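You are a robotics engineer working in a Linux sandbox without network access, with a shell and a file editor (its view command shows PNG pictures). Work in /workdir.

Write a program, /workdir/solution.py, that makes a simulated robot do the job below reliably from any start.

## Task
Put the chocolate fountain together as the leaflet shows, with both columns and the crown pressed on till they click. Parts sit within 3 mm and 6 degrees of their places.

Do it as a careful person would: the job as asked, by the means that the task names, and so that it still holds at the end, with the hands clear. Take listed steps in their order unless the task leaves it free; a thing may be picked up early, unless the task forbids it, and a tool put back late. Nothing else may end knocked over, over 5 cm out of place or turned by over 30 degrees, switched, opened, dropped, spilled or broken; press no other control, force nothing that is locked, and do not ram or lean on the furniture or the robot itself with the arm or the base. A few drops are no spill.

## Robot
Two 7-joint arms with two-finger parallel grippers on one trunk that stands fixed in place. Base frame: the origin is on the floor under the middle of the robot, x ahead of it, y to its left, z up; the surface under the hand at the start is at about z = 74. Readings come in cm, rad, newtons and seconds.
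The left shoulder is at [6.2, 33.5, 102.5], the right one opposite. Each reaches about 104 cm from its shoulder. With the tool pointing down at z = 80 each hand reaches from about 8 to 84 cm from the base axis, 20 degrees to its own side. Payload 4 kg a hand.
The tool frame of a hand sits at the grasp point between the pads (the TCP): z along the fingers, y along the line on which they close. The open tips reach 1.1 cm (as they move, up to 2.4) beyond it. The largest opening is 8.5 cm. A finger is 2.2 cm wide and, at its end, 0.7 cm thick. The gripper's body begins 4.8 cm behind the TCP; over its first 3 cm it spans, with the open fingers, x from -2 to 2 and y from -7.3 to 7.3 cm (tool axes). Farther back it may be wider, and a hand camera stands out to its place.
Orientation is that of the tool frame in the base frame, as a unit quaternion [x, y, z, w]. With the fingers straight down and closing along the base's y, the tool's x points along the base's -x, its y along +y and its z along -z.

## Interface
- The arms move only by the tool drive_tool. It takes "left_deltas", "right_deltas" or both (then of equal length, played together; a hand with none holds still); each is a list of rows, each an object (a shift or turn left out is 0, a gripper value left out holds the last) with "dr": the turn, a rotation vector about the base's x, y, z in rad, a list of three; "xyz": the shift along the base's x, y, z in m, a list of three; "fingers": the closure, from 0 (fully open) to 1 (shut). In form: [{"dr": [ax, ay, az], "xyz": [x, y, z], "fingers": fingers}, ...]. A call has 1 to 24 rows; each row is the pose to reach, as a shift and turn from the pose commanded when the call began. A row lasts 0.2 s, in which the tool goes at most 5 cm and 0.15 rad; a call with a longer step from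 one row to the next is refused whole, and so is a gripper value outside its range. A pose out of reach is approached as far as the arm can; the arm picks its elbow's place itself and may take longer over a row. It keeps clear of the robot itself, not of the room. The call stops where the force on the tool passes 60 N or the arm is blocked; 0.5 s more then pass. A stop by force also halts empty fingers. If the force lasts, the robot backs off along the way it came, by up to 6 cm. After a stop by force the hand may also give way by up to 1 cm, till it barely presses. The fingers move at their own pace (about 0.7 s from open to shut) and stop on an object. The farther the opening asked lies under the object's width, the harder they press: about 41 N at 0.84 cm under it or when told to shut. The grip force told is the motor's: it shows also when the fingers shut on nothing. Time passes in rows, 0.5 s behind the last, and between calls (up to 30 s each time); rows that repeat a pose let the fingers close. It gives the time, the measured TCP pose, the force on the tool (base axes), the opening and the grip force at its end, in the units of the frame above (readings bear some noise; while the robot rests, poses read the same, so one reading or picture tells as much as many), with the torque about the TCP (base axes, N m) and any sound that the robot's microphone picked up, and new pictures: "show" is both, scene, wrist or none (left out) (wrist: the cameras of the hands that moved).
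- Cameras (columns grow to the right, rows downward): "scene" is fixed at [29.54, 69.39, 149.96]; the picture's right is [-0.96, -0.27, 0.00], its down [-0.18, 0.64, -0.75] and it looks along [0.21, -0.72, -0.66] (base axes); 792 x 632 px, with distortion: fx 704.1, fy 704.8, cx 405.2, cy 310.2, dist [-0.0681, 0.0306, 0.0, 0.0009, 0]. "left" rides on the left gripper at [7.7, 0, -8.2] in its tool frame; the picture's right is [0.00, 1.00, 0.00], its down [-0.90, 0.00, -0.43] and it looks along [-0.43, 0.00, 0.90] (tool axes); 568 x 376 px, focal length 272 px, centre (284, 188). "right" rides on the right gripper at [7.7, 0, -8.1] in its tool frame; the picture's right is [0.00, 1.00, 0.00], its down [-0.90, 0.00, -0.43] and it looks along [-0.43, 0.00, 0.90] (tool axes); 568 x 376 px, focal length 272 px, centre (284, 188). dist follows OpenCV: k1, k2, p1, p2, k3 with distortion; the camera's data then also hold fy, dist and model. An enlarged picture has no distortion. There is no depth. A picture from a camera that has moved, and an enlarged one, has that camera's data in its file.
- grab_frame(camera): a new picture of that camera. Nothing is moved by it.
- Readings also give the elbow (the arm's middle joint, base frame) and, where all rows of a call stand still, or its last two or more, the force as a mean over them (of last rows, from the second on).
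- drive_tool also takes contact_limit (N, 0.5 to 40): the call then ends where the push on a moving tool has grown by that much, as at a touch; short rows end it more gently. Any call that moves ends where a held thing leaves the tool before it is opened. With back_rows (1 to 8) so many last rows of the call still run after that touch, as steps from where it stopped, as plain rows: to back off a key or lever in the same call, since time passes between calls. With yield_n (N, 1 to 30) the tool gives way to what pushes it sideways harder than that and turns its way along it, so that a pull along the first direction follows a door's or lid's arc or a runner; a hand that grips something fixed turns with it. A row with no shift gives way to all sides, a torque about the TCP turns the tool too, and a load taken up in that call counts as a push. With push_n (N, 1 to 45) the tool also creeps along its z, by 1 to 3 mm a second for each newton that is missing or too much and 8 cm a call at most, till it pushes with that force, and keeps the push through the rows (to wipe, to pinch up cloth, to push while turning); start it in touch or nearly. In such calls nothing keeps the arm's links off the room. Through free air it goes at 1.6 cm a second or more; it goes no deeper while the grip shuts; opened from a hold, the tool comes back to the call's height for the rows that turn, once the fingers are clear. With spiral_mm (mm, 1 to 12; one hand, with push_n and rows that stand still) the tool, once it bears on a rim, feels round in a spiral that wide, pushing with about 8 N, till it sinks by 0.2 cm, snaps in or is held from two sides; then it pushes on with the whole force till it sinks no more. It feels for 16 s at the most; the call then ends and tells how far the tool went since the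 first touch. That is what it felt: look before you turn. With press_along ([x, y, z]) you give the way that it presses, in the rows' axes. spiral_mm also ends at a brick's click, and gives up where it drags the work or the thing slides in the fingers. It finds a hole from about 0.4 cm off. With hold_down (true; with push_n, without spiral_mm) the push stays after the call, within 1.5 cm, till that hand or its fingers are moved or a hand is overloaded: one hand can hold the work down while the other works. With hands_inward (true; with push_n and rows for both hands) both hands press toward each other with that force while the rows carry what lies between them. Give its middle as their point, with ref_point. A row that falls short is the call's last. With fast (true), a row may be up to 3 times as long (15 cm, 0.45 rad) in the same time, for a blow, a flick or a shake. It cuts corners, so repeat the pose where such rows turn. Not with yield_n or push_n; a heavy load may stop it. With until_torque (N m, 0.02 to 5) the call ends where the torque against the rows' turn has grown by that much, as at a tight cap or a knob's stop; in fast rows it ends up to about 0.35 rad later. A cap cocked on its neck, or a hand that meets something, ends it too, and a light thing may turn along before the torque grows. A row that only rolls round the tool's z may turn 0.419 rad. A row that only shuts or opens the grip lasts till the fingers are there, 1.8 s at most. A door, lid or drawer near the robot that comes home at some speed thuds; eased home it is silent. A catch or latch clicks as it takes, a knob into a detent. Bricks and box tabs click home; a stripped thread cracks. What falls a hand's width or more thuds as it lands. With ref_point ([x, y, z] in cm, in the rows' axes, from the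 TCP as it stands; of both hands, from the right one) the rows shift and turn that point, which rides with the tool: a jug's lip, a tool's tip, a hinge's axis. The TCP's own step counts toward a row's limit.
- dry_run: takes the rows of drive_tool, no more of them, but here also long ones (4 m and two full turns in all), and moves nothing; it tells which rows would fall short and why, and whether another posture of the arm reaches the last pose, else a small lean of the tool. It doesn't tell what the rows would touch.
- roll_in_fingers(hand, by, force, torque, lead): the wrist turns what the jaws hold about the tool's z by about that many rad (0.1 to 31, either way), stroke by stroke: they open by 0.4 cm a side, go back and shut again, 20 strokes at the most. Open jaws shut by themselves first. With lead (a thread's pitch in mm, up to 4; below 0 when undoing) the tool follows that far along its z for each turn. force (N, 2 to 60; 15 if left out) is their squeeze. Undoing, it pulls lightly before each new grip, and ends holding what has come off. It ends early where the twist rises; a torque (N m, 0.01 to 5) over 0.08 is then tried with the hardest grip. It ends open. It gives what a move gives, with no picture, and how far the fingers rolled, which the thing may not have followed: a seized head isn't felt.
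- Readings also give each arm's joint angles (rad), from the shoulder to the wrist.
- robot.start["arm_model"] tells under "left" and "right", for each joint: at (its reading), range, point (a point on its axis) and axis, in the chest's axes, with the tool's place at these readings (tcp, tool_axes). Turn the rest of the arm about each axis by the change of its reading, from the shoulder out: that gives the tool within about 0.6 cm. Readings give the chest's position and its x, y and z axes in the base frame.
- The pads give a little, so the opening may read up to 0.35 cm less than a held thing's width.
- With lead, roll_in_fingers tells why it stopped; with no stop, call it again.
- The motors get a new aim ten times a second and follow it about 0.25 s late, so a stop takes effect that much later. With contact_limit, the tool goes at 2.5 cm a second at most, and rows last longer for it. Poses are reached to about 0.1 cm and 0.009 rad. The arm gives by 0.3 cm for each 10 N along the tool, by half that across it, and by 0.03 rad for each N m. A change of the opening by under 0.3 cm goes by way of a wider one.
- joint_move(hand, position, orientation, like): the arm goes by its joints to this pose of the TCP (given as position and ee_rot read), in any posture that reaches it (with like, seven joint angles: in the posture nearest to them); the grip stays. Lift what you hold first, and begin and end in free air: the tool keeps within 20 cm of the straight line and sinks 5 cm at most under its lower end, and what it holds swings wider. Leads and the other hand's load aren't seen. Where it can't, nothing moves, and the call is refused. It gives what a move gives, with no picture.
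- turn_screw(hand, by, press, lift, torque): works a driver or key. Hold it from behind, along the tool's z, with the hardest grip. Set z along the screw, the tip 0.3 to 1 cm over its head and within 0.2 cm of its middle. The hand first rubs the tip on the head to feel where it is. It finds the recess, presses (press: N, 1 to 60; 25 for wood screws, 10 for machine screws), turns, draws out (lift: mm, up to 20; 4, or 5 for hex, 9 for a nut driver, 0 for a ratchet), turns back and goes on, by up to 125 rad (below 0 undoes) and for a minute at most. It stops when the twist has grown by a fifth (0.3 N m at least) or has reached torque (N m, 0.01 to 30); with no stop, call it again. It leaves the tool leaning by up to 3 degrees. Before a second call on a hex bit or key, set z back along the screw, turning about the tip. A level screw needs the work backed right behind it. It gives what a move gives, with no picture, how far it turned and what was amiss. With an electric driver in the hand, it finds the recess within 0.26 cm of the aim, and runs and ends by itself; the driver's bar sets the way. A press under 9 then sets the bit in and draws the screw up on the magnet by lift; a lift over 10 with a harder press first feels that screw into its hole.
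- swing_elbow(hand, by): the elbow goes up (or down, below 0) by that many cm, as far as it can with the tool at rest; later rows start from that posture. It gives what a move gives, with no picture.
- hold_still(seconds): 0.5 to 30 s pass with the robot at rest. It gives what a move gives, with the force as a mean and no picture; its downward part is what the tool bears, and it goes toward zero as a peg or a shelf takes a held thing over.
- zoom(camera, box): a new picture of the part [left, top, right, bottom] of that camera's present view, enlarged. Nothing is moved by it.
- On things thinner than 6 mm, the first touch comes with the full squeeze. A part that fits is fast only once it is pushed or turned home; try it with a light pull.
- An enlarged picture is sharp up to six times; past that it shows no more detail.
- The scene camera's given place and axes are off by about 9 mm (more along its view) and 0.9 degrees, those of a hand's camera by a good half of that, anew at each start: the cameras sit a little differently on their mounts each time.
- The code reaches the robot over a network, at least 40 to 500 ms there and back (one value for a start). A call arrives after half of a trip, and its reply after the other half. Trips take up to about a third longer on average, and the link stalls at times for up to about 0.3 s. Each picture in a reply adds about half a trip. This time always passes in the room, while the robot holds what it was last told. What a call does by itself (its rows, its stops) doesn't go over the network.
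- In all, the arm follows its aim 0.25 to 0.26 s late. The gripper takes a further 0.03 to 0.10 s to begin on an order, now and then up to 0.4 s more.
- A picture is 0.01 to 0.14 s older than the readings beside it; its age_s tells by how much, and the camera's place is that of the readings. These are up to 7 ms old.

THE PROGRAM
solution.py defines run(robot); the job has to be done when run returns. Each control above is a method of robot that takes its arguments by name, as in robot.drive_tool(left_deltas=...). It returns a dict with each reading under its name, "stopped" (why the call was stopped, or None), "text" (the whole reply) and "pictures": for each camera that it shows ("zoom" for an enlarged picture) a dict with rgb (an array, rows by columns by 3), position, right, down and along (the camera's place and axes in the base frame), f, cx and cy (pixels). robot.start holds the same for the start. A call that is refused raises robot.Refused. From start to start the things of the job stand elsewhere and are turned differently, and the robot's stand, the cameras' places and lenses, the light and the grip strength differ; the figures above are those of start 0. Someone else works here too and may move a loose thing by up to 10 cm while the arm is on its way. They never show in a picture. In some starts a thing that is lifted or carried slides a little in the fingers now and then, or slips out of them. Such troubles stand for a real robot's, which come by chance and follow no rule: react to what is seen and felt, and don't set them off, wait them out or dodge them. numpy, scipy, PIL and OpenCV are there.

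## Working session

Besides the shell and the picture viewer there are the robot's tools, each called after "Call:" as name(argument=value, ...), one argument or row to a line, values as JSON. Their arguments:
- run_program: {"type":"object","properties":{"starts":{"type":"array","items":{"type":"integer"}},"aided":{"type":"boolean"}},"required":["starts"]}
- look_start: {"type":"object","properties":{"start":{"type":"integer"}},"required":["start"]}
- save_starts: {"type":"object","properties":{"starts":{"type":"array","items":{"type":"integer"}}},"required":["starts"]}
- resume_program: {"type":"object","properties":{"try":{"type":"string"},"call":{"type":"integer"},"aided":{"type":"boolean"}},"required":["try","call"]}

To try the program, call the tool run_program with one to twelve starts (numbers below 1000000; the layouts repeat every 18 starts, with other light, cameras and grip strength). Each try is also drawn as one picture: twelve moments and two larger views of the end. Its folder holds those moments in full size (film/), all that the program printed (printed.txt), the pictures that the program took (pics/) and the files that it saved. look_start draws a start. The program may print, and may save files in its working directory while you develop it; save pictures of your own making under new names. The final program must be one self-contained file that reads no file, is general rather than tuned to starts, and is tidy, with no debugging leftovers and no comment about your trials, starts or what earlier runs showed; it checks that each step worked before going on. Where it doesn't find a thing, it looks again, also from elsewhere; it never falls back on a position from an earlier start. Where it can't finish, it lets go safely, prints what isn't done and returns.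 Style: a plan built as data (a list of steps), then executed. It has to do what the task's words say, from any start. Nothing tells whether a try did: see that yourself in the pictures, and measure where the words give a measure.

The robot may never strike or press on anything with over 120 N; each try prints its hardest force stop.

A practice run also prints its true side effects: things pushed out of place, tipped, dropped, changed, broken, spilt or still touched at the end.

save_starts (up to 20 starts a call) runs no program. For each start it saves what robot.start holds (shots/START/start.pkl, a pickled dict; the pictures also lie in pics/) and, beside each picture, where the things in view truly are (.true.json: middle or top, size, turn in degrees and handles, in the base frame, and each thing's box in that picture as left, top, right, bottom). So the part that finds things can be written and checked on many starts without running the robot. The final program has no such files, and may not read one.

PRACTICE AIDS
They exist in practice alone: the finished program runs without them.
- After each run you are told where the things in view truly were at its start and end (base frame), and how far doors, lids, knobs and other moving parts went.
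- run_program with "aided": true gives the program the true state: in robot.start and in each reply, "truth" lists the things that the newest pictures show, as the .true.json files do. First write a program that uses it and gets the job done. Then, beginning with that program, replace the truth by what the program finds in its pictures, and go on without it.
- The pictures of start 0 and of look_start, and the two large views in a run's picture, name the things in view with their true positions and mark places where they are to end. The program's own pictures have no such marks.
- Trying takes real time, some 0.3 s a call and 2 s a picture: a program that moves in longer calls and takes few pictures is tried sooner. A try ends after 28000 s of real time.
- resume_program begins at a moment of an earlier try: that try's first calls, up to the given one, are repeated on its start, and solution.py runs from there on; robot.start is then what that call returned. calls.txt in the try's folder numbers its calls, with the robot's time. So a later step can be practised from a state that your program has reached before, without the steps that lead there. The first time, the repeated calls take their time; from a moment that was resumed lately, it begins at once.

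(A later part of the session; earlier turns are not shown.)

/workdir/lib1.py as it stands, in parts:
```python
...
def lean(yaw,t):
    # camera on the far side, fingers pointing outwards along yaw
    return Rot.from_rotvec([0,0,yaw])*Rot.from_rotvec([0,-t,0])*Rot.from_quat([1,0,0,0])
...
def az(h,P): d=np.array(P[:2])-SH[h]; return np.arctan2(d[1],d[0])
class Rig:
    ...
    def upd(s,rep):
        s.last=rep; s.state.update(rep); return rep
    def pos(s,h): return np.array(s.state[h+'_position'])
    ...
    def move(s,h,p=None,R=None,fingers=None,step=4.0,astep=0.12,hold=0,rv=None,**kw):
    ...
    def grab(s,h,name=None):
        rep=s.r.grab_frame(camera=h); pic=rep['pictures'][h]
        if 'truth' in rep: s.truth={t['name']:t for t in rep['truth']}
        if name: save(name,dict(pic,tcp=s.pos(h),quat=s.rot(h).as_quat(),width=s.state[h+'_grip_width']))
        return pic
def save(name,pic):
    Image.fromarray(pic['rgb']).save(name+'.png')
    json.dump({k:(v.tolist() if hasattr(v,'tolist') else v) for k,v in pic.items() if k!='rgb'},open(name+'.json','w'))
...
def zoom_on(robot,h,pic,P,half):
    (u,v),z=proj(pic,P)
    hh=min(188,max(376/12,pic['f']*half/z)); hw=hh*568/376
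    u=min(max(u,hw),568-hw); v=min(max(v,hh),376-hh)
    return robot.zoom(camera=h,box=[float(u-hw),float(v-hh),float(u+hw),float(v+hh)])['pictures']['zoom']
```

```bash
cd /workdir; mkdir -p src dev; cat > dev/dims.py <<'EOF'
import numpy as np, cv2, json, glob, sys
from scipy.spatial.transform import Rotation as Rot
from scipy.optimize import least_squares
from PIL import Image
np.set_printoptions(suppress=True,precision=3,linewidth=160)
def load(f,h):
    d=json.load(open(f+'.json')); im=np.array(Image.open(f+'.png').convert('RGB')).astype(np.float32)
    return dict(name=f,h=h,raw=im,im=cv2.GaussianBlur(im,(0,0),0.8),R=np.array([d['right'],d['down'],d['along']]).T,C=np.array(d['position']),f=d['f'],c=np.array([d['cx'],d['cy']])-0.5,d=d)
for h,ns in (('left',['auger','lowercolumn','basin']),('right',['largetier','crown','smalltier'])):
    X=[]
    for n in ns:
        for s in ('pre','at','closed','held','held2'):
            d=json.load(open(f'runs/004_start0/{n}_{s}.json'));R=Rot.from_quat(d['quat'])
            X.append(np.r_[R.inv().apply(np.array(d['position'])-d['tcp']),R.inv().apply(d['along'])])
    print(h,np.mean(X,0),np.std(X,0))
P={'basin':('left',65.7,11.1,[(8.75,4),(8.35,4),(6.85,.4),(1.2,1.7),(.65,1.7)]),
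'lowercolumn':('left',45.9,20.4,[(1.65,9.5),(1.45,9.5),(2.15,5.0)]),
'uppercolumn':('left',52.4,31.8,[(1.65,7.9),(1.45,7.9),(2.15,2.0)]),
'auger':('left',48.7,4.1,[(3.45,1.35)]),
'largetier':('right',69.5,-32.5,[(6.2,0),(2.15,3.2),(1.85,3.2)]),
'middletier':('right',54.4,-36,[(4.9,0),(2.15,4),(1.85,4),(4.0,1.1)]),
'smalltier':('right',47.7,-18.4,[(3.7,0),(2.15,2.5),(1.85,2.5),(3.25,.7)]),
'crown':('right',74.5,-45,[(2.8,2.6),(2.5,2.6),(1.45,1.5)])}
V=[]
for n,(h,x,y,cs) in P.items():
    fs=[f'runs/003_start0/{n}{k}' for k in ('0','1','0w','1w')]
    if n not in('uppercolumn','auger'): fs+=[f'runs/004_start0/{n}_pre',f'runs/004_start0/{n}_at']
    fs+=[f'runs/004_start0/{h}_survey']
    V+=[dict(load(f,h),part=n) for f in fs]
x0=[0]*12; idx={}
for n,(h,x,y,cs) in P.items():
    idx[n]=len(x0); x0+=[x,y]+[v for c in cs for v in c]
x0=np.array(x0,float)
def pr(v,x,Q):
    m=x[:6] if v['h']=='left' else x[6:12]
    R=v['R']@Rot.from_rotvec(m[3:]).as_matrix(); C=v['C']+v['R']@m[:3]
    q=(Q-C)@R; return v['c']+v['f']*q[:,:2]/q[:,2:]
def pts(x,n,k,a):
    i=idx[n]; r=x[i+2+2*k]; z=x[i+3+2*k]
    return np.c_[x[i]+r*np.cos(a),x[i+1]+r*np.sin(a),74+z]
def templ(v,x):
    n=v['part'];nc=len(P[n][3]); k=np.repeat(np.arange(nc),90);a=np.tile(np.arange(90)*2*np.pi/90,nc)
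    u=pr(v,x,pts(x,n,k,a)); t=pr(v,x,pts(x,n,k,a+1e-3))-u; t/=np.linalg.norm(t,axis=1)[:,None]
    return k,a,u,np.c_[-t[:,1],t[:,0]]
def samp(im,U): return cv2.remap(im,U[...,0].astype(np.float32),U[...,1].astype(np.float32),cv2.INTER_LINEAR,borderMode=cv2.BORDER_REPLICATE)
def shift(v,u,nr,w):
    g=cv2.GaussianBlur(v['raw'].mean(2),(0,0),1.5);gx=cv2.Sobel(g,-1,1,0)/8;gy=cv2.Sobel(g,-1,0,1)/8;m=gx**2+gy**2+4
    F=cv2.GaussianBlur(np.dstack([(gx**2-gy**2)/m,2*gx*gy/m]),(0,0),1)
    S=np.stack(np.meshgrid(np.arange(-w,w+1),np.arange(-w,w+1)),-1).reshape(-1,2)
    s=samp(F,u[None]+S[:,None]); sc=(s[...,0]*(nr[:,0]**2-nr[:,1]**2)+s[...,1]*2*nr[:,0]*nr[:,1]).mean(1)
    return S[sc.argmax()]
def match(v,u,nr,w):
    s=np.arange(-w-1,w+1.01,.25); p=samp(v['im'],u[:,None]+s[None,:,None]*nr[:,None])
    g=np.linalg.norm(p[:,4:]-p[:,:-4],axis=2); s=s[2:-2]
    pk=(g[:,2:-2]>=g[:,1:-3])&(g[:,2:-2]>g[:,3:-1]); j=(np.sqrt(g[:,2:-2])*pk*np.exp(-.5*(s[2:-2]/w)**2)).argmax(1)+2;i=np.arange(len(u))
    a,b,c=g[i,j-2],g[i,j],g[i,j+2]; o=s[j]+.5*np.clip(.5*(a-c)/(a-2*b+c-1e-6),-1,1)
    ok=pk[i,j-2]&(b>5)&(u>3).all(1)&(u<[564,372]).all(1)
    return u+o[:,None]*nr,ok
x=x0.copy()
sig=np.r_[[1]*3+[.02]*3,[1]*3+[.02]*3,[0.3]*(len(x0)-12)]
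for it,w in enumerate((0,0,5,4,3,2.5,2,2)):
    M=[]
    for v in V:
        k,a,u,nr=templ(v,x)
        if w==0: e=u+shift(v,u,nr,int(v['f']*(0.07 if it==0 else .02))if v['f']<1200 else 85);ok=np.ones(len(u),bool)
        else: e,ok=match(v,u,nr,w*(1 if v['f']>300 else .6))
        M.append((v,k[ok],a[ok],e[ok],nr[ok]))
    def res(x): return np.concatenate([((pr(v,x,pts(x,v['part'],k,a))-e)*nr).sum(1) for v,k,a,e,nr in M]+[(x-x0)/sig])
    x=least_squares(res,x,loss='cauchy',f_scale=3 if w==0 else .5,x_scale=sig,max_nfev=15).x
    print(it,np.median(np.abs(res(x))),x[:12])
for n in P: i=idx[n]; print(n,x[i:i+2],x[i+2:i+2+2*len(P[n][3])].reshape(-1,2).round(3).tolist())
np.save('dev/mount0.npy',x[:12])
ims=[]
for v in V:
    if v['name'][-1]=='1':
        im=v['raw'].astype(np.uint8).copy(); k,a,u,nr=templ(v,x)
        for q in u: cv2.circle(im,tuple((q*16).astype(int)),12,(255,0,0),-1,cv2.LINE_AA,4)
        ims.append(im[::-1,::-1][:,80:-80])
Image.fromarray(np.vstack([np.hstack(ims[:4]),np.hstack(ims[4:8])])).save('v/a.png')
EOF
time python3 dev/dims.py
```

```text
left [ 7.672 -0.015 -8.135 -0.431  0.001  0.903] [0.023 0.017 0.032 0.001 0.001 0.   ]
right [ 7.705 -0.011 -8.213 -0.431 -0.     0.902] [0.018 0.023 0.026 0.001 0.001 0.001]
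0 0.6914495496850744 [ 0.502 -0.254  0.237 -0.002 -0.014 -0.001  0.158  0.13   0.722 -0.002  0.003  0.007]
1 0.474951606635865 [ 0.477 -0.23   0.277 -0.002 -0.015 -0.002  0.239  0.311  0.896  0.002 -0.     0.006]
2 0.44633674348190117 [ 0.289 -0.128  0.621  0.001 -0.008 -0.01   0.229  0.297  1.051  0.004 -0.     0.006]
3 0.2834431754802877 [ 0.275 -0.116  0.654  0.001 -0.008 -0.01   0.126  0.197  1.298  0.002  0.003  0.005]
4 0.24381831060839104 [ 0.275 -0.115  0.654  0.001 -0.008 -0.01   0.087  0.167  1.362  0.002  0.005  0.005]
5 0.23420014142496276 [ 0.274 -0.115  0.656  0.001 -0.008 -0.01   0.08   0.16   1.365  0.001  0.005  0.005]
6 0.227793074747554 [ 0.273 -0.115  0.656  0.001 -0.008 -0.01   0.082  0.16   1.36   0.001  0.005  0.005]
7 0.22638391035585753 [ 0.273 -0.115  0.657  0.001 -0.008 -0.01   0.082  0.16   1.36   0.001  0.005  0.005]
basin [65.723 11.1  ] [[8.381, 3.955], [8.381, 3.955], [6.7, 0.566], [1.199, 1.743], [0.644, 1.747]]
lowercolumn [45.932 20.364] [[1.634, 9.452], [1.395, 9.457], [2.153, 5.168]]
uppercolumn [52.38  31.837] [[1.639, 7.794], [1.397, 7.806], [2.159, 1.792]]
auger [48.619  4.067] [[3.447, 1.288]]
largetier [ 69.612 -32.59 ] [[6.091, -0.123], [1.994, 3.095], [1.69, 3.146]]
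middletier [ 54.318 -36.046] [[4.891, 0.045], [1.838, 3.752], [1.796, 4.032], [3.958, 1.135]]
smalltier [ 47.642 -18.426] [[3.695, 0.036], [2.156, 2.531], [1.797, 2.53], [3.24, 0.919]]
crown [ 74.504 -45.039] [[2.49, 2.633], [2.49, 2.633], [1.401, 1.522]]
real	0m26.724s
user	0m40.218s
sys	0m1.194s
```

View /workdir/v/a.png

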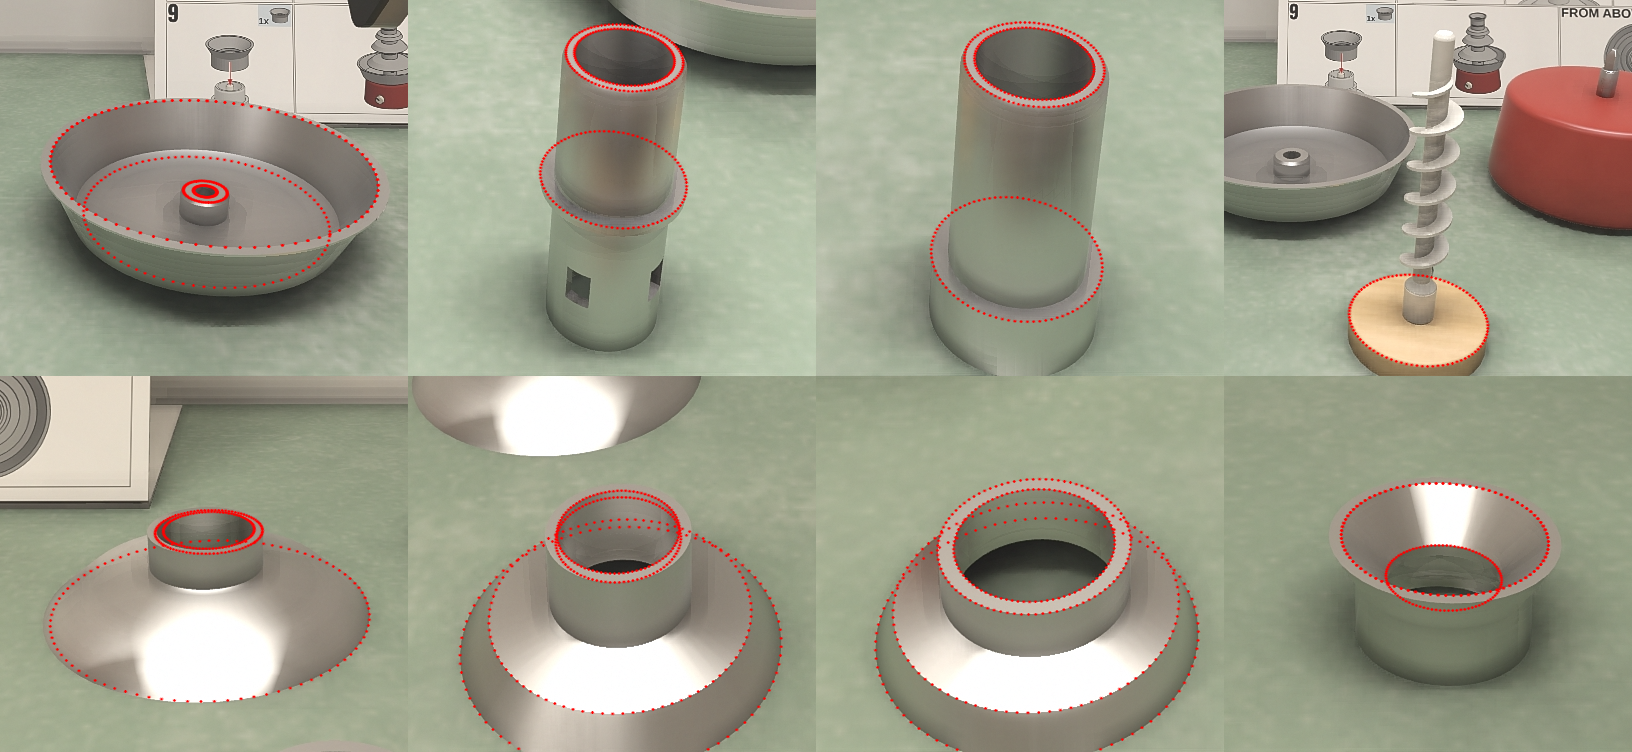

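```bash
cd /workdir; cat > src/00_head.py <<'EOF'
"""Puts the chocolate fountain together in the order of its leaflet.

The parts are found by matching their known outlines to the edges in the hand cameras' pictures.
A hand grips a part leaning, so that its camera looks down along the part's axis and the auger can
pass the gripper's body.  Lengths are in cm, angles in rad; poses are 4 x 4 matrices in the base
frame.  A part's own frame has its origin in the middle of its foot and z along its axis.
"""
from dataclasses import dataclass

import cv2
import numpy as np
from scipy.optimize import least_squares
from scipy.spatial.transform import Rotation

HANDS = ("left", "right")
UP = np.array([0.0, 0.0, 1.0])
FULL_OPENING = 8.5


# ---------------------------------------------------------------- geometry

def pose_of(shift=(0.0, 0.0, 0.0), turn=(0.0, 0.0, 0.0)):
    pose = np.eye(4)
    pose[:3, :3] = cv2.Rodrigues(np.array(turn, float))[0]
    pose[:3, 3] = shift
    return pose


def nudged(pose, shift=(0.0, 0.0, 0.0), turn=(0.0, 0.0, 0.0), about=None):
    """The pose turned about a point (its own origin if none is given), then shifted."""
    about = pose[:3, 3] if about is None else about
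    return pose_of(about + np.asarray(shift), turn) @ pose_of(-about) @ pose


def inverse(pose):
    return np.linalg.inv(pose)


def transform(pose, points):
    return np.asarray(points) @ pose[:3, :3].T + pose[:3, 3]


def on_axis(pose, height):
    return pose[:3, 3] + height * pose[:3, 2]


def turn_between(start, end):
    return Rotation.from_matrix(end[:3, :3] @ start[:3, :3].T).as_rotvec()


def turn_onto(direction, target):
    """The shortest turn that lays one unit vector on another."""
    normal = np.cross(direction, target)
    return unit(normal) * np.arctan2(norm(normal), direction @ target)


def tilt_of(pose):
    return float(np.arccos(np.clip(pose[2, 2], -1, 1)))


def yaw_of(pose):
    return float(np.arctan2(pose[1, 0], pose[0, 0]))


def wrapped(angle, period=2 * np.pi):
    return (angle + period / 2) % period - period / 2


def norm(vectors):
    return np.linalg.norm(vectors, axis=-1)


def unit(vectors):
    return vectors / (norm(vectors)[..., None] + 1e-12)


def ring(radius, height, angles):
    return np.stack(np.broadcast_arrays(radius * np.cos(angles), radius * np.sin(angles), height), -1)


def tip_reach(opening):
    """How far the fingertips reach beyond the TCP; they swing on links."""
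    return float(np.sqrt(5.715 ** 2 - (opening / 2 - 0.5) ** 2) - 3.25)


def finger_boxes(opening):
    """Boxes (low corner, high corner) round the finger on the tool's +y side, in tool axes."""
    face, tip = opening / 2, tip_reach(opening)
    return [((-1.1, face, tip - 3.8), (1.1, face + 0.7, tip)),
            ((-0.8, face + 0.7, tip - 4.0), (0.8, face + 1.5, tip - 0.8)),
            ((-1.9, face + 0.4, tip - 5.2), (1.9, face + 3.3, tip - 3.4)),
            ((-1.9, 0.75 * face + 0.5, tip - 7.2), (1.9, 0.7 * face + 4.3, tip - 5.0)),
            ((-1.9, 0.35 * face + 0.5, -8.5), (1.9, 0.3 * face + 6.1, tip - 6.5))]


def box_corners(low, high):
    return np.array([[x, y, z] for x in (low[0], high[0]) for y in (low[1], high[1])
                     for z in (low[2], high[2])])


EOF
cat > src/10_shapes.py <<'EOF'
# ---------------------------------------------------------------- shapes

class Shape:
    """A turned part.  Its profile runs anticlockwise as (radius, height, whether the edge is sharp)."""

    CELL = 0.02

    def __init__(self, profile):
        self.profile = np.array([corner[:2] for corner in profile], float)
        self.sharp = [bool(corner[2]) for corner in profile]
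        self.radius, self.height = self.profile.max(0)
        section = np.zeros((int(self.height / self.CELL) + 8, int(self.radius / self.CELL) + 4), np.uint8)
        cv2.fillPoly(section, [np.rint(self.profile / self.CELL + [0, 3]).astype(np.int32)], 1)
        self.section = cv2.erode(section, np.ones((3, 3), np.uint8)).astype(bool)

    def contains(self, points):
        rows, columns = self.section.shape
        row = np.clip(points[..., 2] / self.CELL + 3.5, 0, rows - 1).astype(int)
        column = np.minimum(np.hypot(points[..., 0], points[..., 1]) / self.CELL + 0.5, columns - 1)
        return self.section[row, column.astype(int)]

    def hides(self, points, eye):
        """Which of the points the part hides from the eye (all in the part's frame)."""
        rays = unit(eye - points)
        size = np.hypot(self.radius, self.height / 2)
        to_middle = [0, 0, self.height / 2] - points
        closest = (to_middle * rays).sum(1)
        near = (norm(to_middle - closest[:, None] * rays) < size) & (closest > -size)
        steps = np.maximum(closest[near] - size, 0.1)[:, None] + np.arange(0, 2 * size, 0.15)
        hidden = np.zeros(len(points), bool)
        hidden[near] = self.contains(points[near, None] + steps[..., None] * rays[near, None]).any(1)
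        return hidden

    def curves(self, eye, spacing):
        """Yields points and tangents of the sharp rims and of the silhouette."""
        distance, bearing = np.hypot(eye[0], eye[1]), np.arctan2(eye[1], eye[0])
        sides = np.roll(self.profile, -1, 0) - self.profile
        normals = unit(sides[:, ::-1] * [1, -1])
        for index, (radius, height) in enumerate(self.profile):
            if radius > 0:
                count = int(np.clip(2 * np.pi * radius / spacing, 12, 140))
                angles = np.arange(count) * 2 * np.pi / count
                if not self.sharp[index]:
                    sight = np.c_[distance * np.cos(angles - bearing) - radius, np.full(count, eye[2] - height)]
                    angles = angles[(sight @ normals[index]) * (sight @ normals[index - 1]) < 0]
                yield ring(radius, height, angles), ring(1.0, 0.0, angles + np.pi / 2)
            outward, upward = normals[index]
            grazing = outward * radius - upward * (eye[2] - height)
            count = int(norm(sides[index]) * distance / norm(eye - [0, 0, height]) / spacing + 0.5)
            if abs(grazing) < outward * distance and count:
                line = self.profile[index] + (np.arange(count)[:, None] + 0.5) / count * sides[index]
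                for side in (-1, 1):
                    angles = np.full(count, bearing + side * np.arccos(grazing / (outward * distance)))
                    yield ring(*line.T, angles), ring(*unit(sides[index]), angles)

    def edges(self, eye, spacing):
        points, tangents = map(np.concatenate, zip(*self.curves(eye, spacing)))
        seen = ~self.hides(points, eye)
        return points[seen], tangents[seen]


class Auger(Shape):
    """A shaft with a helical flight; the square socket in its foot lies along x and y."""

    FLIGHT_RADIUS, PITCH, THICKNESS, START, TURNS = 1.15, 1.75, 0.2, 2.5, 5.5

    def __init__(self, profile):
        super().__init__(profile)
        self.radius = self.FLIGHT_RADIUS

    def contains(self, points):
        x, y, z = np.moveaxis(points, -1, 0)
        off = wrapped(z - self.START - self.PITCH * np.arctan2(y, x) / (2 * np.pi), self.PITCH)
        turns = (z - off - self.START) / self.PITCH
        flight = ((np.abs(off) < self.THICKNESS / 2 - 0.02) & (np.hypot(x, y) < self.FLIGHT_RADIUS - 0.03)
                  & (turns > 0) & (turns < self.TURNS))
        return flight | super().contains(points)

    def curves(self, eye, spacing):
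        yield from super().curves(eye, spacing)
        rise, end = self.PITCH / (2 * np.pi), 2 * np.pi * self.TURNS
        angles = np.arange(0, end, spacing / self.FLIGHT_RADIUS)
        for face in (-self.THICKNESS / 2, self.THICKNESS / 2):
            yield (ring(self.FLIGHT_RADIUS, self.START + face + rise * angles, angles),
                   unit(ring(self.FLIGHT_RADIUS, rise, angles + np.pi / 2)))
        radii = np.arange(self.FLIGHT_RADIUS, self.FLIGHT_RADIUS / 2, -spacing / 2)
        yield ring(radii, self.START + self.THICKNESS / 2 + rise * end, end), ring(np.ones_like(radii), 0.0, end)


class Spindle(Shape):
    """The base's round shaft with the square, pointed drive on top; the square lies along x and y."""

    LEVELS = ((0.3, 8.9), (0.3, 9.9), (0.12, 10.3))

    def __init__(self, profile):
        super().__init__(profile)
        self.height = self.LEVELS[-1][1]

    def contains(self, points):
        halves, heights = zip(*self.LEVELS)
        half = np.interp(points[..., 2], heights, halves, left=0, right=0)
        return (np.abs(points[..., :2]).max(-1) < half - 0.02) | super().contains(points)

    def curves(self, eye, spacing):
        yield from super().curves(eye, spacing)
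        diagonals = np.pi / 4 + np.arange(5) * np.pi / 2
        corners = np.array([ring(half * np.sqrt(2), height, diagonals) for half, height in self.LEVELS])
        for starts, ends in ((corners[:, :-1], corners[:, 1:]), (corners[:-1, :4], corners[1:, :4])):
            for start, end in zip(starts.reshape(-1, 3), ends.reshape(-1, 3)):
                count = int(1.5 * norm(np.cross(end - start, unit(eye - start))) / spacing + 0.5)
                shares = (np.arange(count)[:, None] + 1) / (count + 1)
                yield start + shares * (end - start), np.tile(unit(end - start), (count, 1))


SHAPES = {
    "base": Shape([(0, 0, 0), (6.9, 0, 0), (7.2, 0.5, 0), (7.2, 0.9, 0), (6.85, 6.6, 0), (6.7, 6.9, 0),
                   (6.4, 7.0, 0), (0.55, 7.0, 0), (0.55, 8.75, 0), (0.45, 8.9, 1), (0.33, 8.9, 0),
                   (0.33, 9.9, 0), (0.13, 10.3, 0), (0, 10.3, 0)]),
    "spindle": Spindle([(0, 7.0, 0), (0.55, 7.0, 1), (0.55, 8.75, 0), (0.45, 8.9, 1), (0, 8.9, 0)]),
    "stand": Shape([(0, 0, 0), (3.4, 0, 0), (3.5, 0.1, 0), (3.5, 1.25, 0), (3.43, 1.38, 1), (0, 1.4, 0)]),
    "basin": Shape([(0.65, 0, 0), (7.0, 0, 0), (8.75, 4.0, 1), (8.38, 4.0, 1), (6.7, 0.6, 1), (1.35, 0.6, 1),
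                    (1.35, 1.6, 0), (1.2, 1.8, 1), (0.65, 1.8, 1)]),
    "auger": Auger([(0, 0, 0), (0.8, 0, 0), (0.8, 1.8, 1), (0.45, 2.2, 0), (0.45, 14.4, 0), (0.3, 14.6, 0),
                    (0, 14.6, 0)]),
    "lower column": Shape([(1.4, 0, 0), (1.75, 0, 0), (1.75, 4.9, 0), (2.15, 4.9, 0), (2.15, 5.2, 1),
                           (1.75, 5.2, 1), (1.75, 9.2, 0), (1.64, 9.5, 1), (1.4, 9.5, 1)]),
    "upper column": Shape([(1.8, 0, 0), (2.15, 0, 0), (2.15, 1.85, 1), (1.75, 1.85, 1), (1.75, 7.55, 0),
                           (1.64, 7.85, 1), (1.4, 7.85, 1), (1.4, 1.5, 0), (1.8, 1.5, 0)]),
    "large tier": Shape([(5.9, 0, 0), (6.2, 0, 1), (4.7, 1.2, 0), (2.15, 1.8, 1), (2.15, 3.2, 1), (1.8, 3.2, 1),
                         (1.8, 1.4, 0), (4.6, 0.9, 0)]),
    "middle tier": Shape([(4.6, 0, 0), (4.9, 0, 1), (3.96, 1.1, 1), (2.15, 1.6, 1), (2.15, 4.0, 1), (1.8, 4.0, 1),
                          (1.8, 1.2, 0), (3.85, 0.8, 0)]),
    "small tier": Shape([(3.45, 0, 0), (3.7, 0, 1), (3.24, 0.9, 1), (2.15, 1.3, 1), (2.15, 2.5, 1), (1.8, 2.5, 1),
                         (1.8, 0.9, 0), (3.1, 0.6, 0)]),
    "crown": Shape([(1.8, 0, 0), (2.15, 0, 0), (2.15, 1.6, 0), (2.8, 2.6, 1), (2.5, 2.6, 1), (1.4, 1.5, 1),
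                    (1.4, 1.2, 0), (1.8, 1.2, 0)]),
}


EOF
cat > src/20_vision.py <<'EOF'
# ---------------------------------------------------------------- vision

def sample(image, pixels):
    """The image at pixels given as rows by columns by 2."""
    return cv2.remap(image, pixels.astype(np.float32), None, cv2.INTER_LINEAR, borderMode=cv2.BORDER_REPLICATE)


class View:
    """A picture from a hand camera.  mounts[hand] corrects the camera's given place and axes."""

    def __init__(self, picture, hand, tool, opening, mounts):
        self.hand, self.tool, self.opening, self.mounts = hand, tool, opening, mounts
        self.given = np.eye(4)
        self.given[:3] = np.column_stack([picture[key] for key in ("right", "down", "along", "position")])
        self.focal = picture["f"]
        self.centre = np.array([picture["cx"], picture["cy"]]) - 0.5
        self.image = cv2.GaussianBlur(np.asarray(picture["rgb"], np.float32), (0, 0), 0.7)
        self.size = np.array(self.image.shape[1::-1])
        self.grain, self.directions = self._edge_directions()

    @property
    def camera(self):
        return self.given @ self.mounts[self.hand]

    def _edge_directions(self):
        """The noise level, and each pixel's edge normal at twice its angle, fading where edges are weak."""
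        across, down = (cv2.Sobel(self.image, -1, *order) / 8 for order in ((1, 0), (0, 1)))
        xx, yy, xy = (across ** 2).sum(2), (down ** 2).sum(2), (across * down).sum(2)
        grain = max(float(np.sqrt(np.median(xx + yy))), 1.0)
        return grain, np.dstack([xx - yy, 2 * xy]) / (xx + yy + (3.5 * grain) ** 2)[..., None]

    def project(self, points, camera=None):
        camera = self.camera if camera is None else camera
        local = (points - camera[:3, 3]) @ camera[:3, :3]
        return self.centre + self.focal * local[..., :2] / np.maximum(local[..., 2:], 0.5)

    def scale_at(self, point):
        """Pixels for each cm."""
        return self.focal / max((point - self.camera[:3, 3]) @ self.camera[:3, 2], 4.0)

    def clear_area(self):
        """1 where the picture shows the room, 0 on the hand's own fingers and at the border."""
        area = np.zeros(self.image.shape[:2], np.float32)
        area[3:-3, 3:-3] = 1
        for low, high in finger_boxes(self.opening):
            for side in (-1, 1):
                corners = box_corners(np.array(low) - 0.06, np.array(high) + 0.06) * [1, side, 1]
                pixels = np.rint(self.project(transform(self.tool, corners))).astype(np.int32)
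                cv2.fillConvexPoly(area, cv2.convexHull(pixels), 0)
        return area

    def find_edges(self, pixels, normals, reach):
        """The nearest strong edge along each normal, and whether there is one."""
        steps = np.arange(-reach - 1, reach + 1.01, 0.25)
        lines = pixels[:, None] + steps[:, None] * normals[:, None]
        beside = (normals[:, ::-1] * [1, -1])[:, None]
        colours = sum(sample(self.image, lines + side * beside) for side in (-1.2, 0, 1.2)) / 3
        slope = norm(colours[:, 4:] - colours[:, :-4])
        inner, steps = slope[:, 2:-2], steps[4:-4]
        peaks = (inner >= slope[:, 1:-3]) & (inner > slope[:, 3:-1]) & (inner > 2.5 * self.grain)
        best = (peaks * np.sqrt(inner) * np.exp(-(steps / reach) ** 2)).argmax(1)
        rows = np.arange(len(pixels))
        before, at, after = (slope[rows, best + offset] for offset in (0, 2, 4))
        vertex = np.clip(0.25 * (after - before) / np.maximum(2 * at - before - after, 1e-6), -0.25, 0.25)
        found = pixels + (steps[best] + vertex)[:, None] * normals
        aligned = (unit(sample(self.directions, found[None])[0]) * doubled(normals)).sum(1) > 0.6
        return found, peaks[rows, best] & aligned


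def doubled(normals):
    x, y = normals[..., 0], normals[..., 1]
    return np.stack([x * x - y * y, 2 * x * y], -1)


class Outline:
    """The edges that a view would show of a shape at a pose; covers are (shape, pose) of things in the way."""

    def __init__(self, view, shape, pose, covers=(), gap=3.0):
        self.view = view
        eye = view.camera[:3, 3]
        spacing = gap / view.scale_at(on_axis(pose, shape.height))
        points, tangents = shape.edges(transform(inverse(pose), eye), spacing)
        placed = transform(pose, points)
        pixels = view.project(placed)
        along = view.project(transform(pose, points + 0.01 * tangents)) - pixels
        seen = sample(view.clear_area(), pixels[None])[0] > 0.99 if len(points) else np.zeros(0, bool)
        for cover, place in covers:
            into = inverse(place)
            seen[seen] = ~cover.hides(transform(into, placed[seen]), transform(into, eye))
        self.whole = len(points)
        self.points, self.pixels = points[seen], pixels[seen]
        self.normals = unit(along[seen, ::-1] * [1, -1])

    def agreement(self, poses):
        """For each of the poses nearby, the sum of how well the picture's edges run along the outline."""
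        if not len(self.points):
            return np.zeros(len(poses))
        placed = self.points @ poses[:, :3, :3].transpose(0, 2, 1) + poses[:, None, :3, 3]
        return (sample(self.view.directions, self.view.project(placed)) * doubled(self.normals)).sum((1, 2))

    def matches(self, reach):
        """The outline's points that have an edge near them, those edges' pixels and their normals."""
        if not len(self.points):
            return self.points, self.pixels, self.normals
        found, good = self.view.find_edges(self.pixels, self.normals, reach)
        return self.points[good], found[good], self.normals[good]


EOF
cat > dev/common.py <<'EOF'
import json, glob, os, sys, pickle
from PIL import Image
for _f in sorted(glob.glob('/workdir/src/*.py')): exec(compile(open(_f).read(),_f,'exec'))
np.set_printoptions(suppress=True,precision=3,linewidth=170)
def loadview(f,h,mounts):
    d=json.load(open(f+'.json')); d['rgb']=np.array(Image.open(f+'.png').convert('RGB'))
    G=np.eye(4);G[:3]=np.column_stack([d[k] for k in ("right","down","along","position")])
    M=np.eye(4);M[:3]=np.column_stack([[0,1,0],[-.9028,0,-.43],[-.43,0,.9028],[7.69,0,-8.12 if h=='left' else -8.2]])
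    v=View(d,h,G@inverse(M),d.get('width',8.5),mounts); v.name=f; v.rgb=d['rgb']; v.meta=d
    return v
def draw(v,items,k=1,mask=False):
    im=v.rgb.copy() if hasattr(v,'rgb') else v.image.astype(np.uint8)
    if k!=1: im=cv2.resize(im,None,fx=k,fy=k,interpolation=cv2.INTER_CUBIC)
    if mask:
        cs,_=cv2.findContours(cv2.resize(v.clear_area(),None,fx=k,fy=k).astype(np.uint8),cv2.RETR_LIST,cv2.CHAIN_APPROX_SIMPLE); cv2.drawContours(im,cs,-1,(0,255,255),1)
    for it in items:
        for q in Outline(v,*it).pixels: cv2.circle(im,tuple(int(c) for c in ((q+.5)*k-.5)*16),10,(0,0,255) if it[0] in (SHAPES['base'],SHAPES['spindle']) else (255,0,0),-1,cv2.LINE_AA,4)
    return im
def sheet(ims,cols,out='/workdir/v/a.png'):
    ims=list(ims)
    while len(ims)%cols: ims.append(ims[0]*0)
    Image.fromarray(np.vstack([np.hstack(ims[i:i+cols]) for i in range(0,len(ims),cols)])).save(out)
EOF
cat > dev/t1.py <<'EOF'
exec(open('/workdir/dev/common.py').read())
m=np.load('dev/mount0.npy'); mounts={'left':pose_of(m[:3],m[3:6]),'right':pose_of(m[6:9],m[9:])}
R='runs/003_start0/'
aug=pose_of([48.65,4.08,75.36],[0,0,np.radians(-102)]); st=nudged(aug,[0,0,-1.4]); b=pose_of([65.1,-10.8,74.03],[0,0,-np.pi/4])
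ims=[draw(loadview(R+n,'left',mounts),[(SHAPES['auger'],aug),(SHAPES['stand'],st),(SHAPES['base'],b)])[::-1,::-1] for n in ('auger1','auger2','auger3')]
ims+=[draw(loadview(R+n,'right',mounts),[(SHAPES['spindle'],b)]+([(SHAPES['base'],b)] if n=='base1w' else []),mask=True)[::-1,::-1] for n in ('base0','base1','base1w')]
ims+=[draw(loadview('runs/004_start0/'+n,h,mounts),[],mask=True) for n,h in (('auger_held','left'),('largetier_held','right'),('lowercolumn_pre','left'))]
sheet(ims,3)
EOF
python3 dev/t1.py
```

```text
(no output)
```

View /workdir/v/a.png

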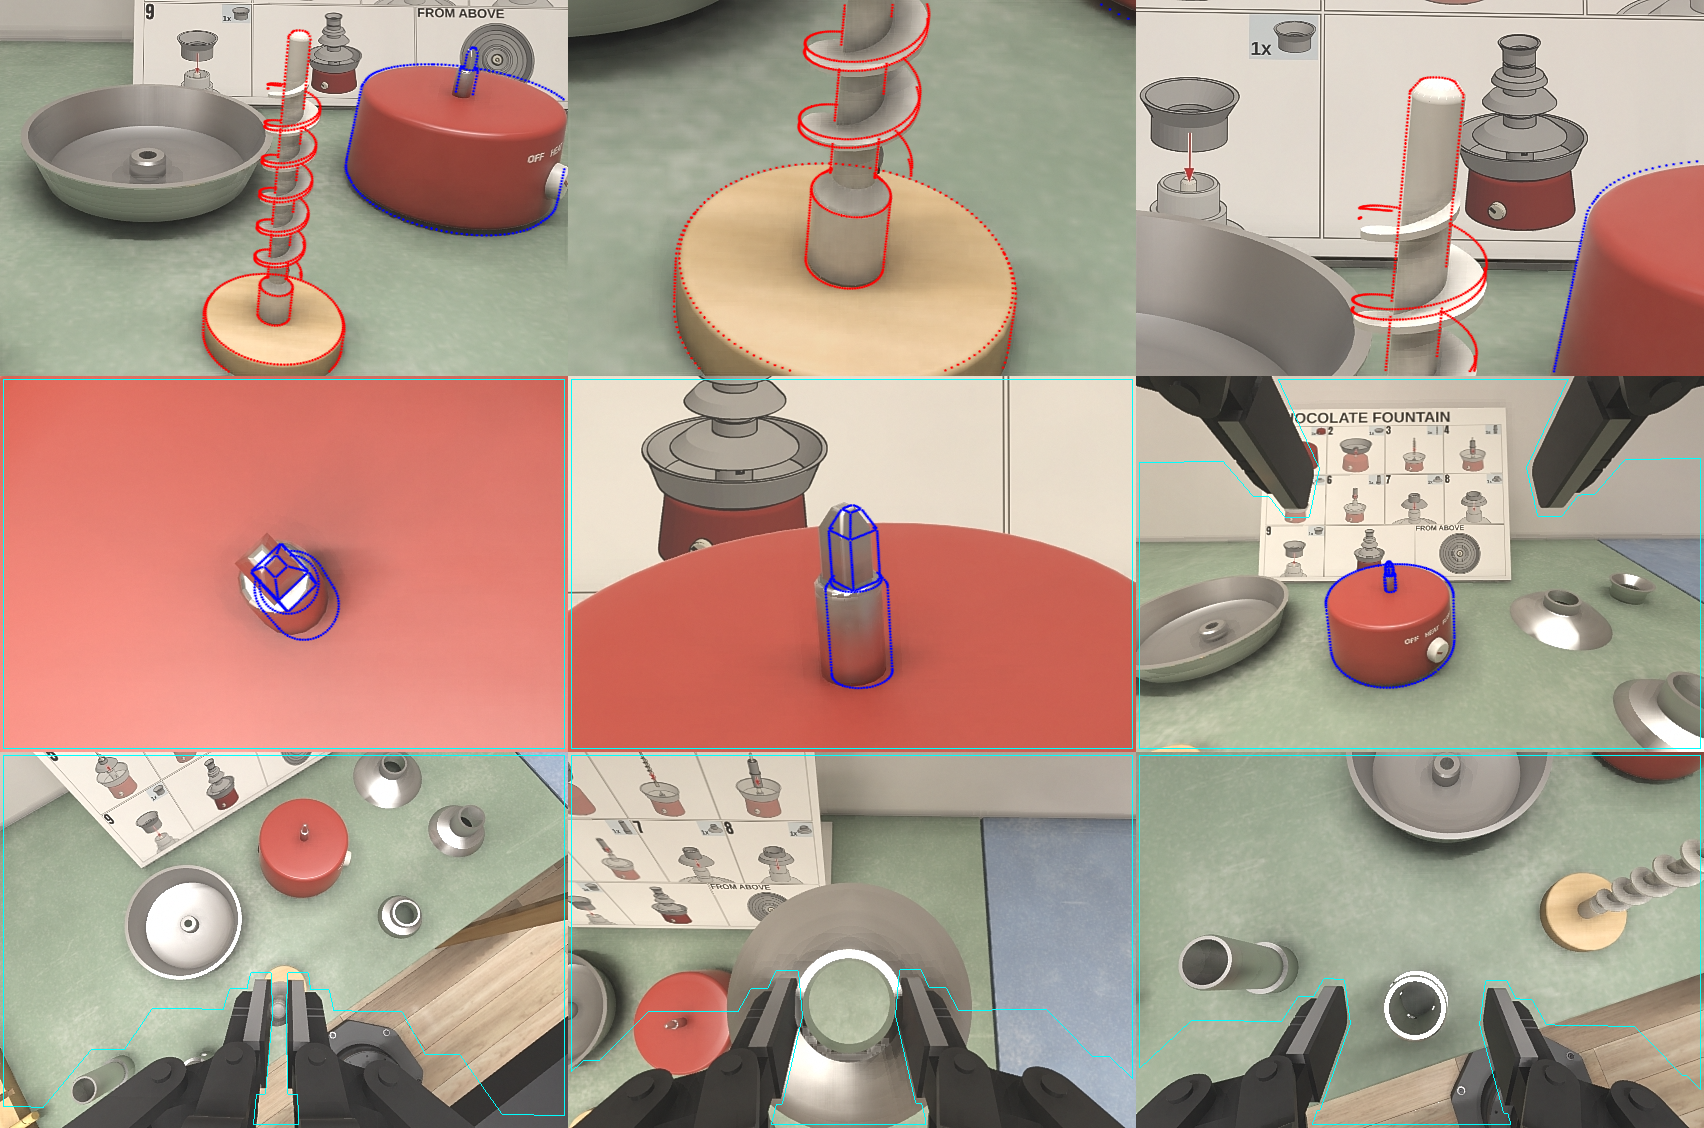

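```bash
cd /workdir; cat lib1.py > solution.py; cat >> solution.py <<'EOF'
SURVEY=[(50,30,112,0,0.6),(46,25,108,0.7,0.55),(56,18,106,-0.2,1.0),(62,17,106,-0.3,0.2),(60,34,108,-0.9,0.75)]
def run(robot):
    g=Rig(robot)
    T={t['name']:t for t in robot.start['truth']}
    for k,(x,y,z,yaw,t) in enumerate(SURVEY):
        for h,sg in (('left',1),('right',-1)):
            p=[x,sg*y,z];R=lean(sg*yaw,t)
            if k==0: g.upd(robot.joint_move(hand=h,position=p,orientation=list(R.as_quat()),like=[0,0.0,0,1.9,0,0.7,0]))
            else: g.move(h,p,R)
            g.grab(h,f's_{h}{k}'); T.update(g.truth)
            open('log.txt','a').write(f"{h} {k} {g.state[h+'_joint angles']} {g.state[h+'_elbow']}\n")
    json.dump(T,open('truth.json','w'))
    if abs(T['fountain base']['centre'][1]+10.8)>0.01: return
    for h,sg in (('left',1),('right',-1)): g.move(h,[52,sg*36,112],lean(0,0.6))
    for h,sg,names in (('right',-1,['fountain base','large fountain tier','middle fountain tier','small fountain tier','fountain crown']),('left',1,['fountain base','fountain basin','fountain auger','lower fountain column','upper fountain column'])):
        for n in names:
            t=T[n]; P=np.array(t['centre']); half=max(t['size'])*0.65+0.6
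            nm=n.replace('fountain','').replace(' ','')
            for k,(dy,tt) in enumerate(((-0.6,0.6),(0.5,0.95),(-0.1,1.25))):
                R=lean(az(h,P)+dy,tt); p=P+[0,0,t['size'][2]*0.3]-R.apply([-0.43,0,0.903])*24-R.apply([7.7,0,-8.15])
                p[2]=max(p[2],92 if h=='left' else 87)
                w=p-R.apply([0,0,31])
                if np.linalg.norm(w-[6.2,sg*33.5,102.5])<27: continue
                q=g.pos(h); q[2]=max(q[2],97); g.move(h,q)
                g.move(h,[p[0],p[1],max(p[2],97)],R); g.move(h,p,R)
                pic=g.grab(h,f'd_{h}_{nm}_{k}w')
                if n=='fountain base': save(f'd_{h}_spindle_{k}z',zoom_on(robot,h,pic,P+[0,0,4],2.5))
                else: save(f'd_{h}_{nm}_{k}z',zoom_on(robot,h,pic,P,half))
        q=g.pos(h); q[2]=max(q[2],102); g.move(h,q)
        g.move(h,[52,sg*36,112],lean(0,0.6))
EOF
```

```text
(no output)
```

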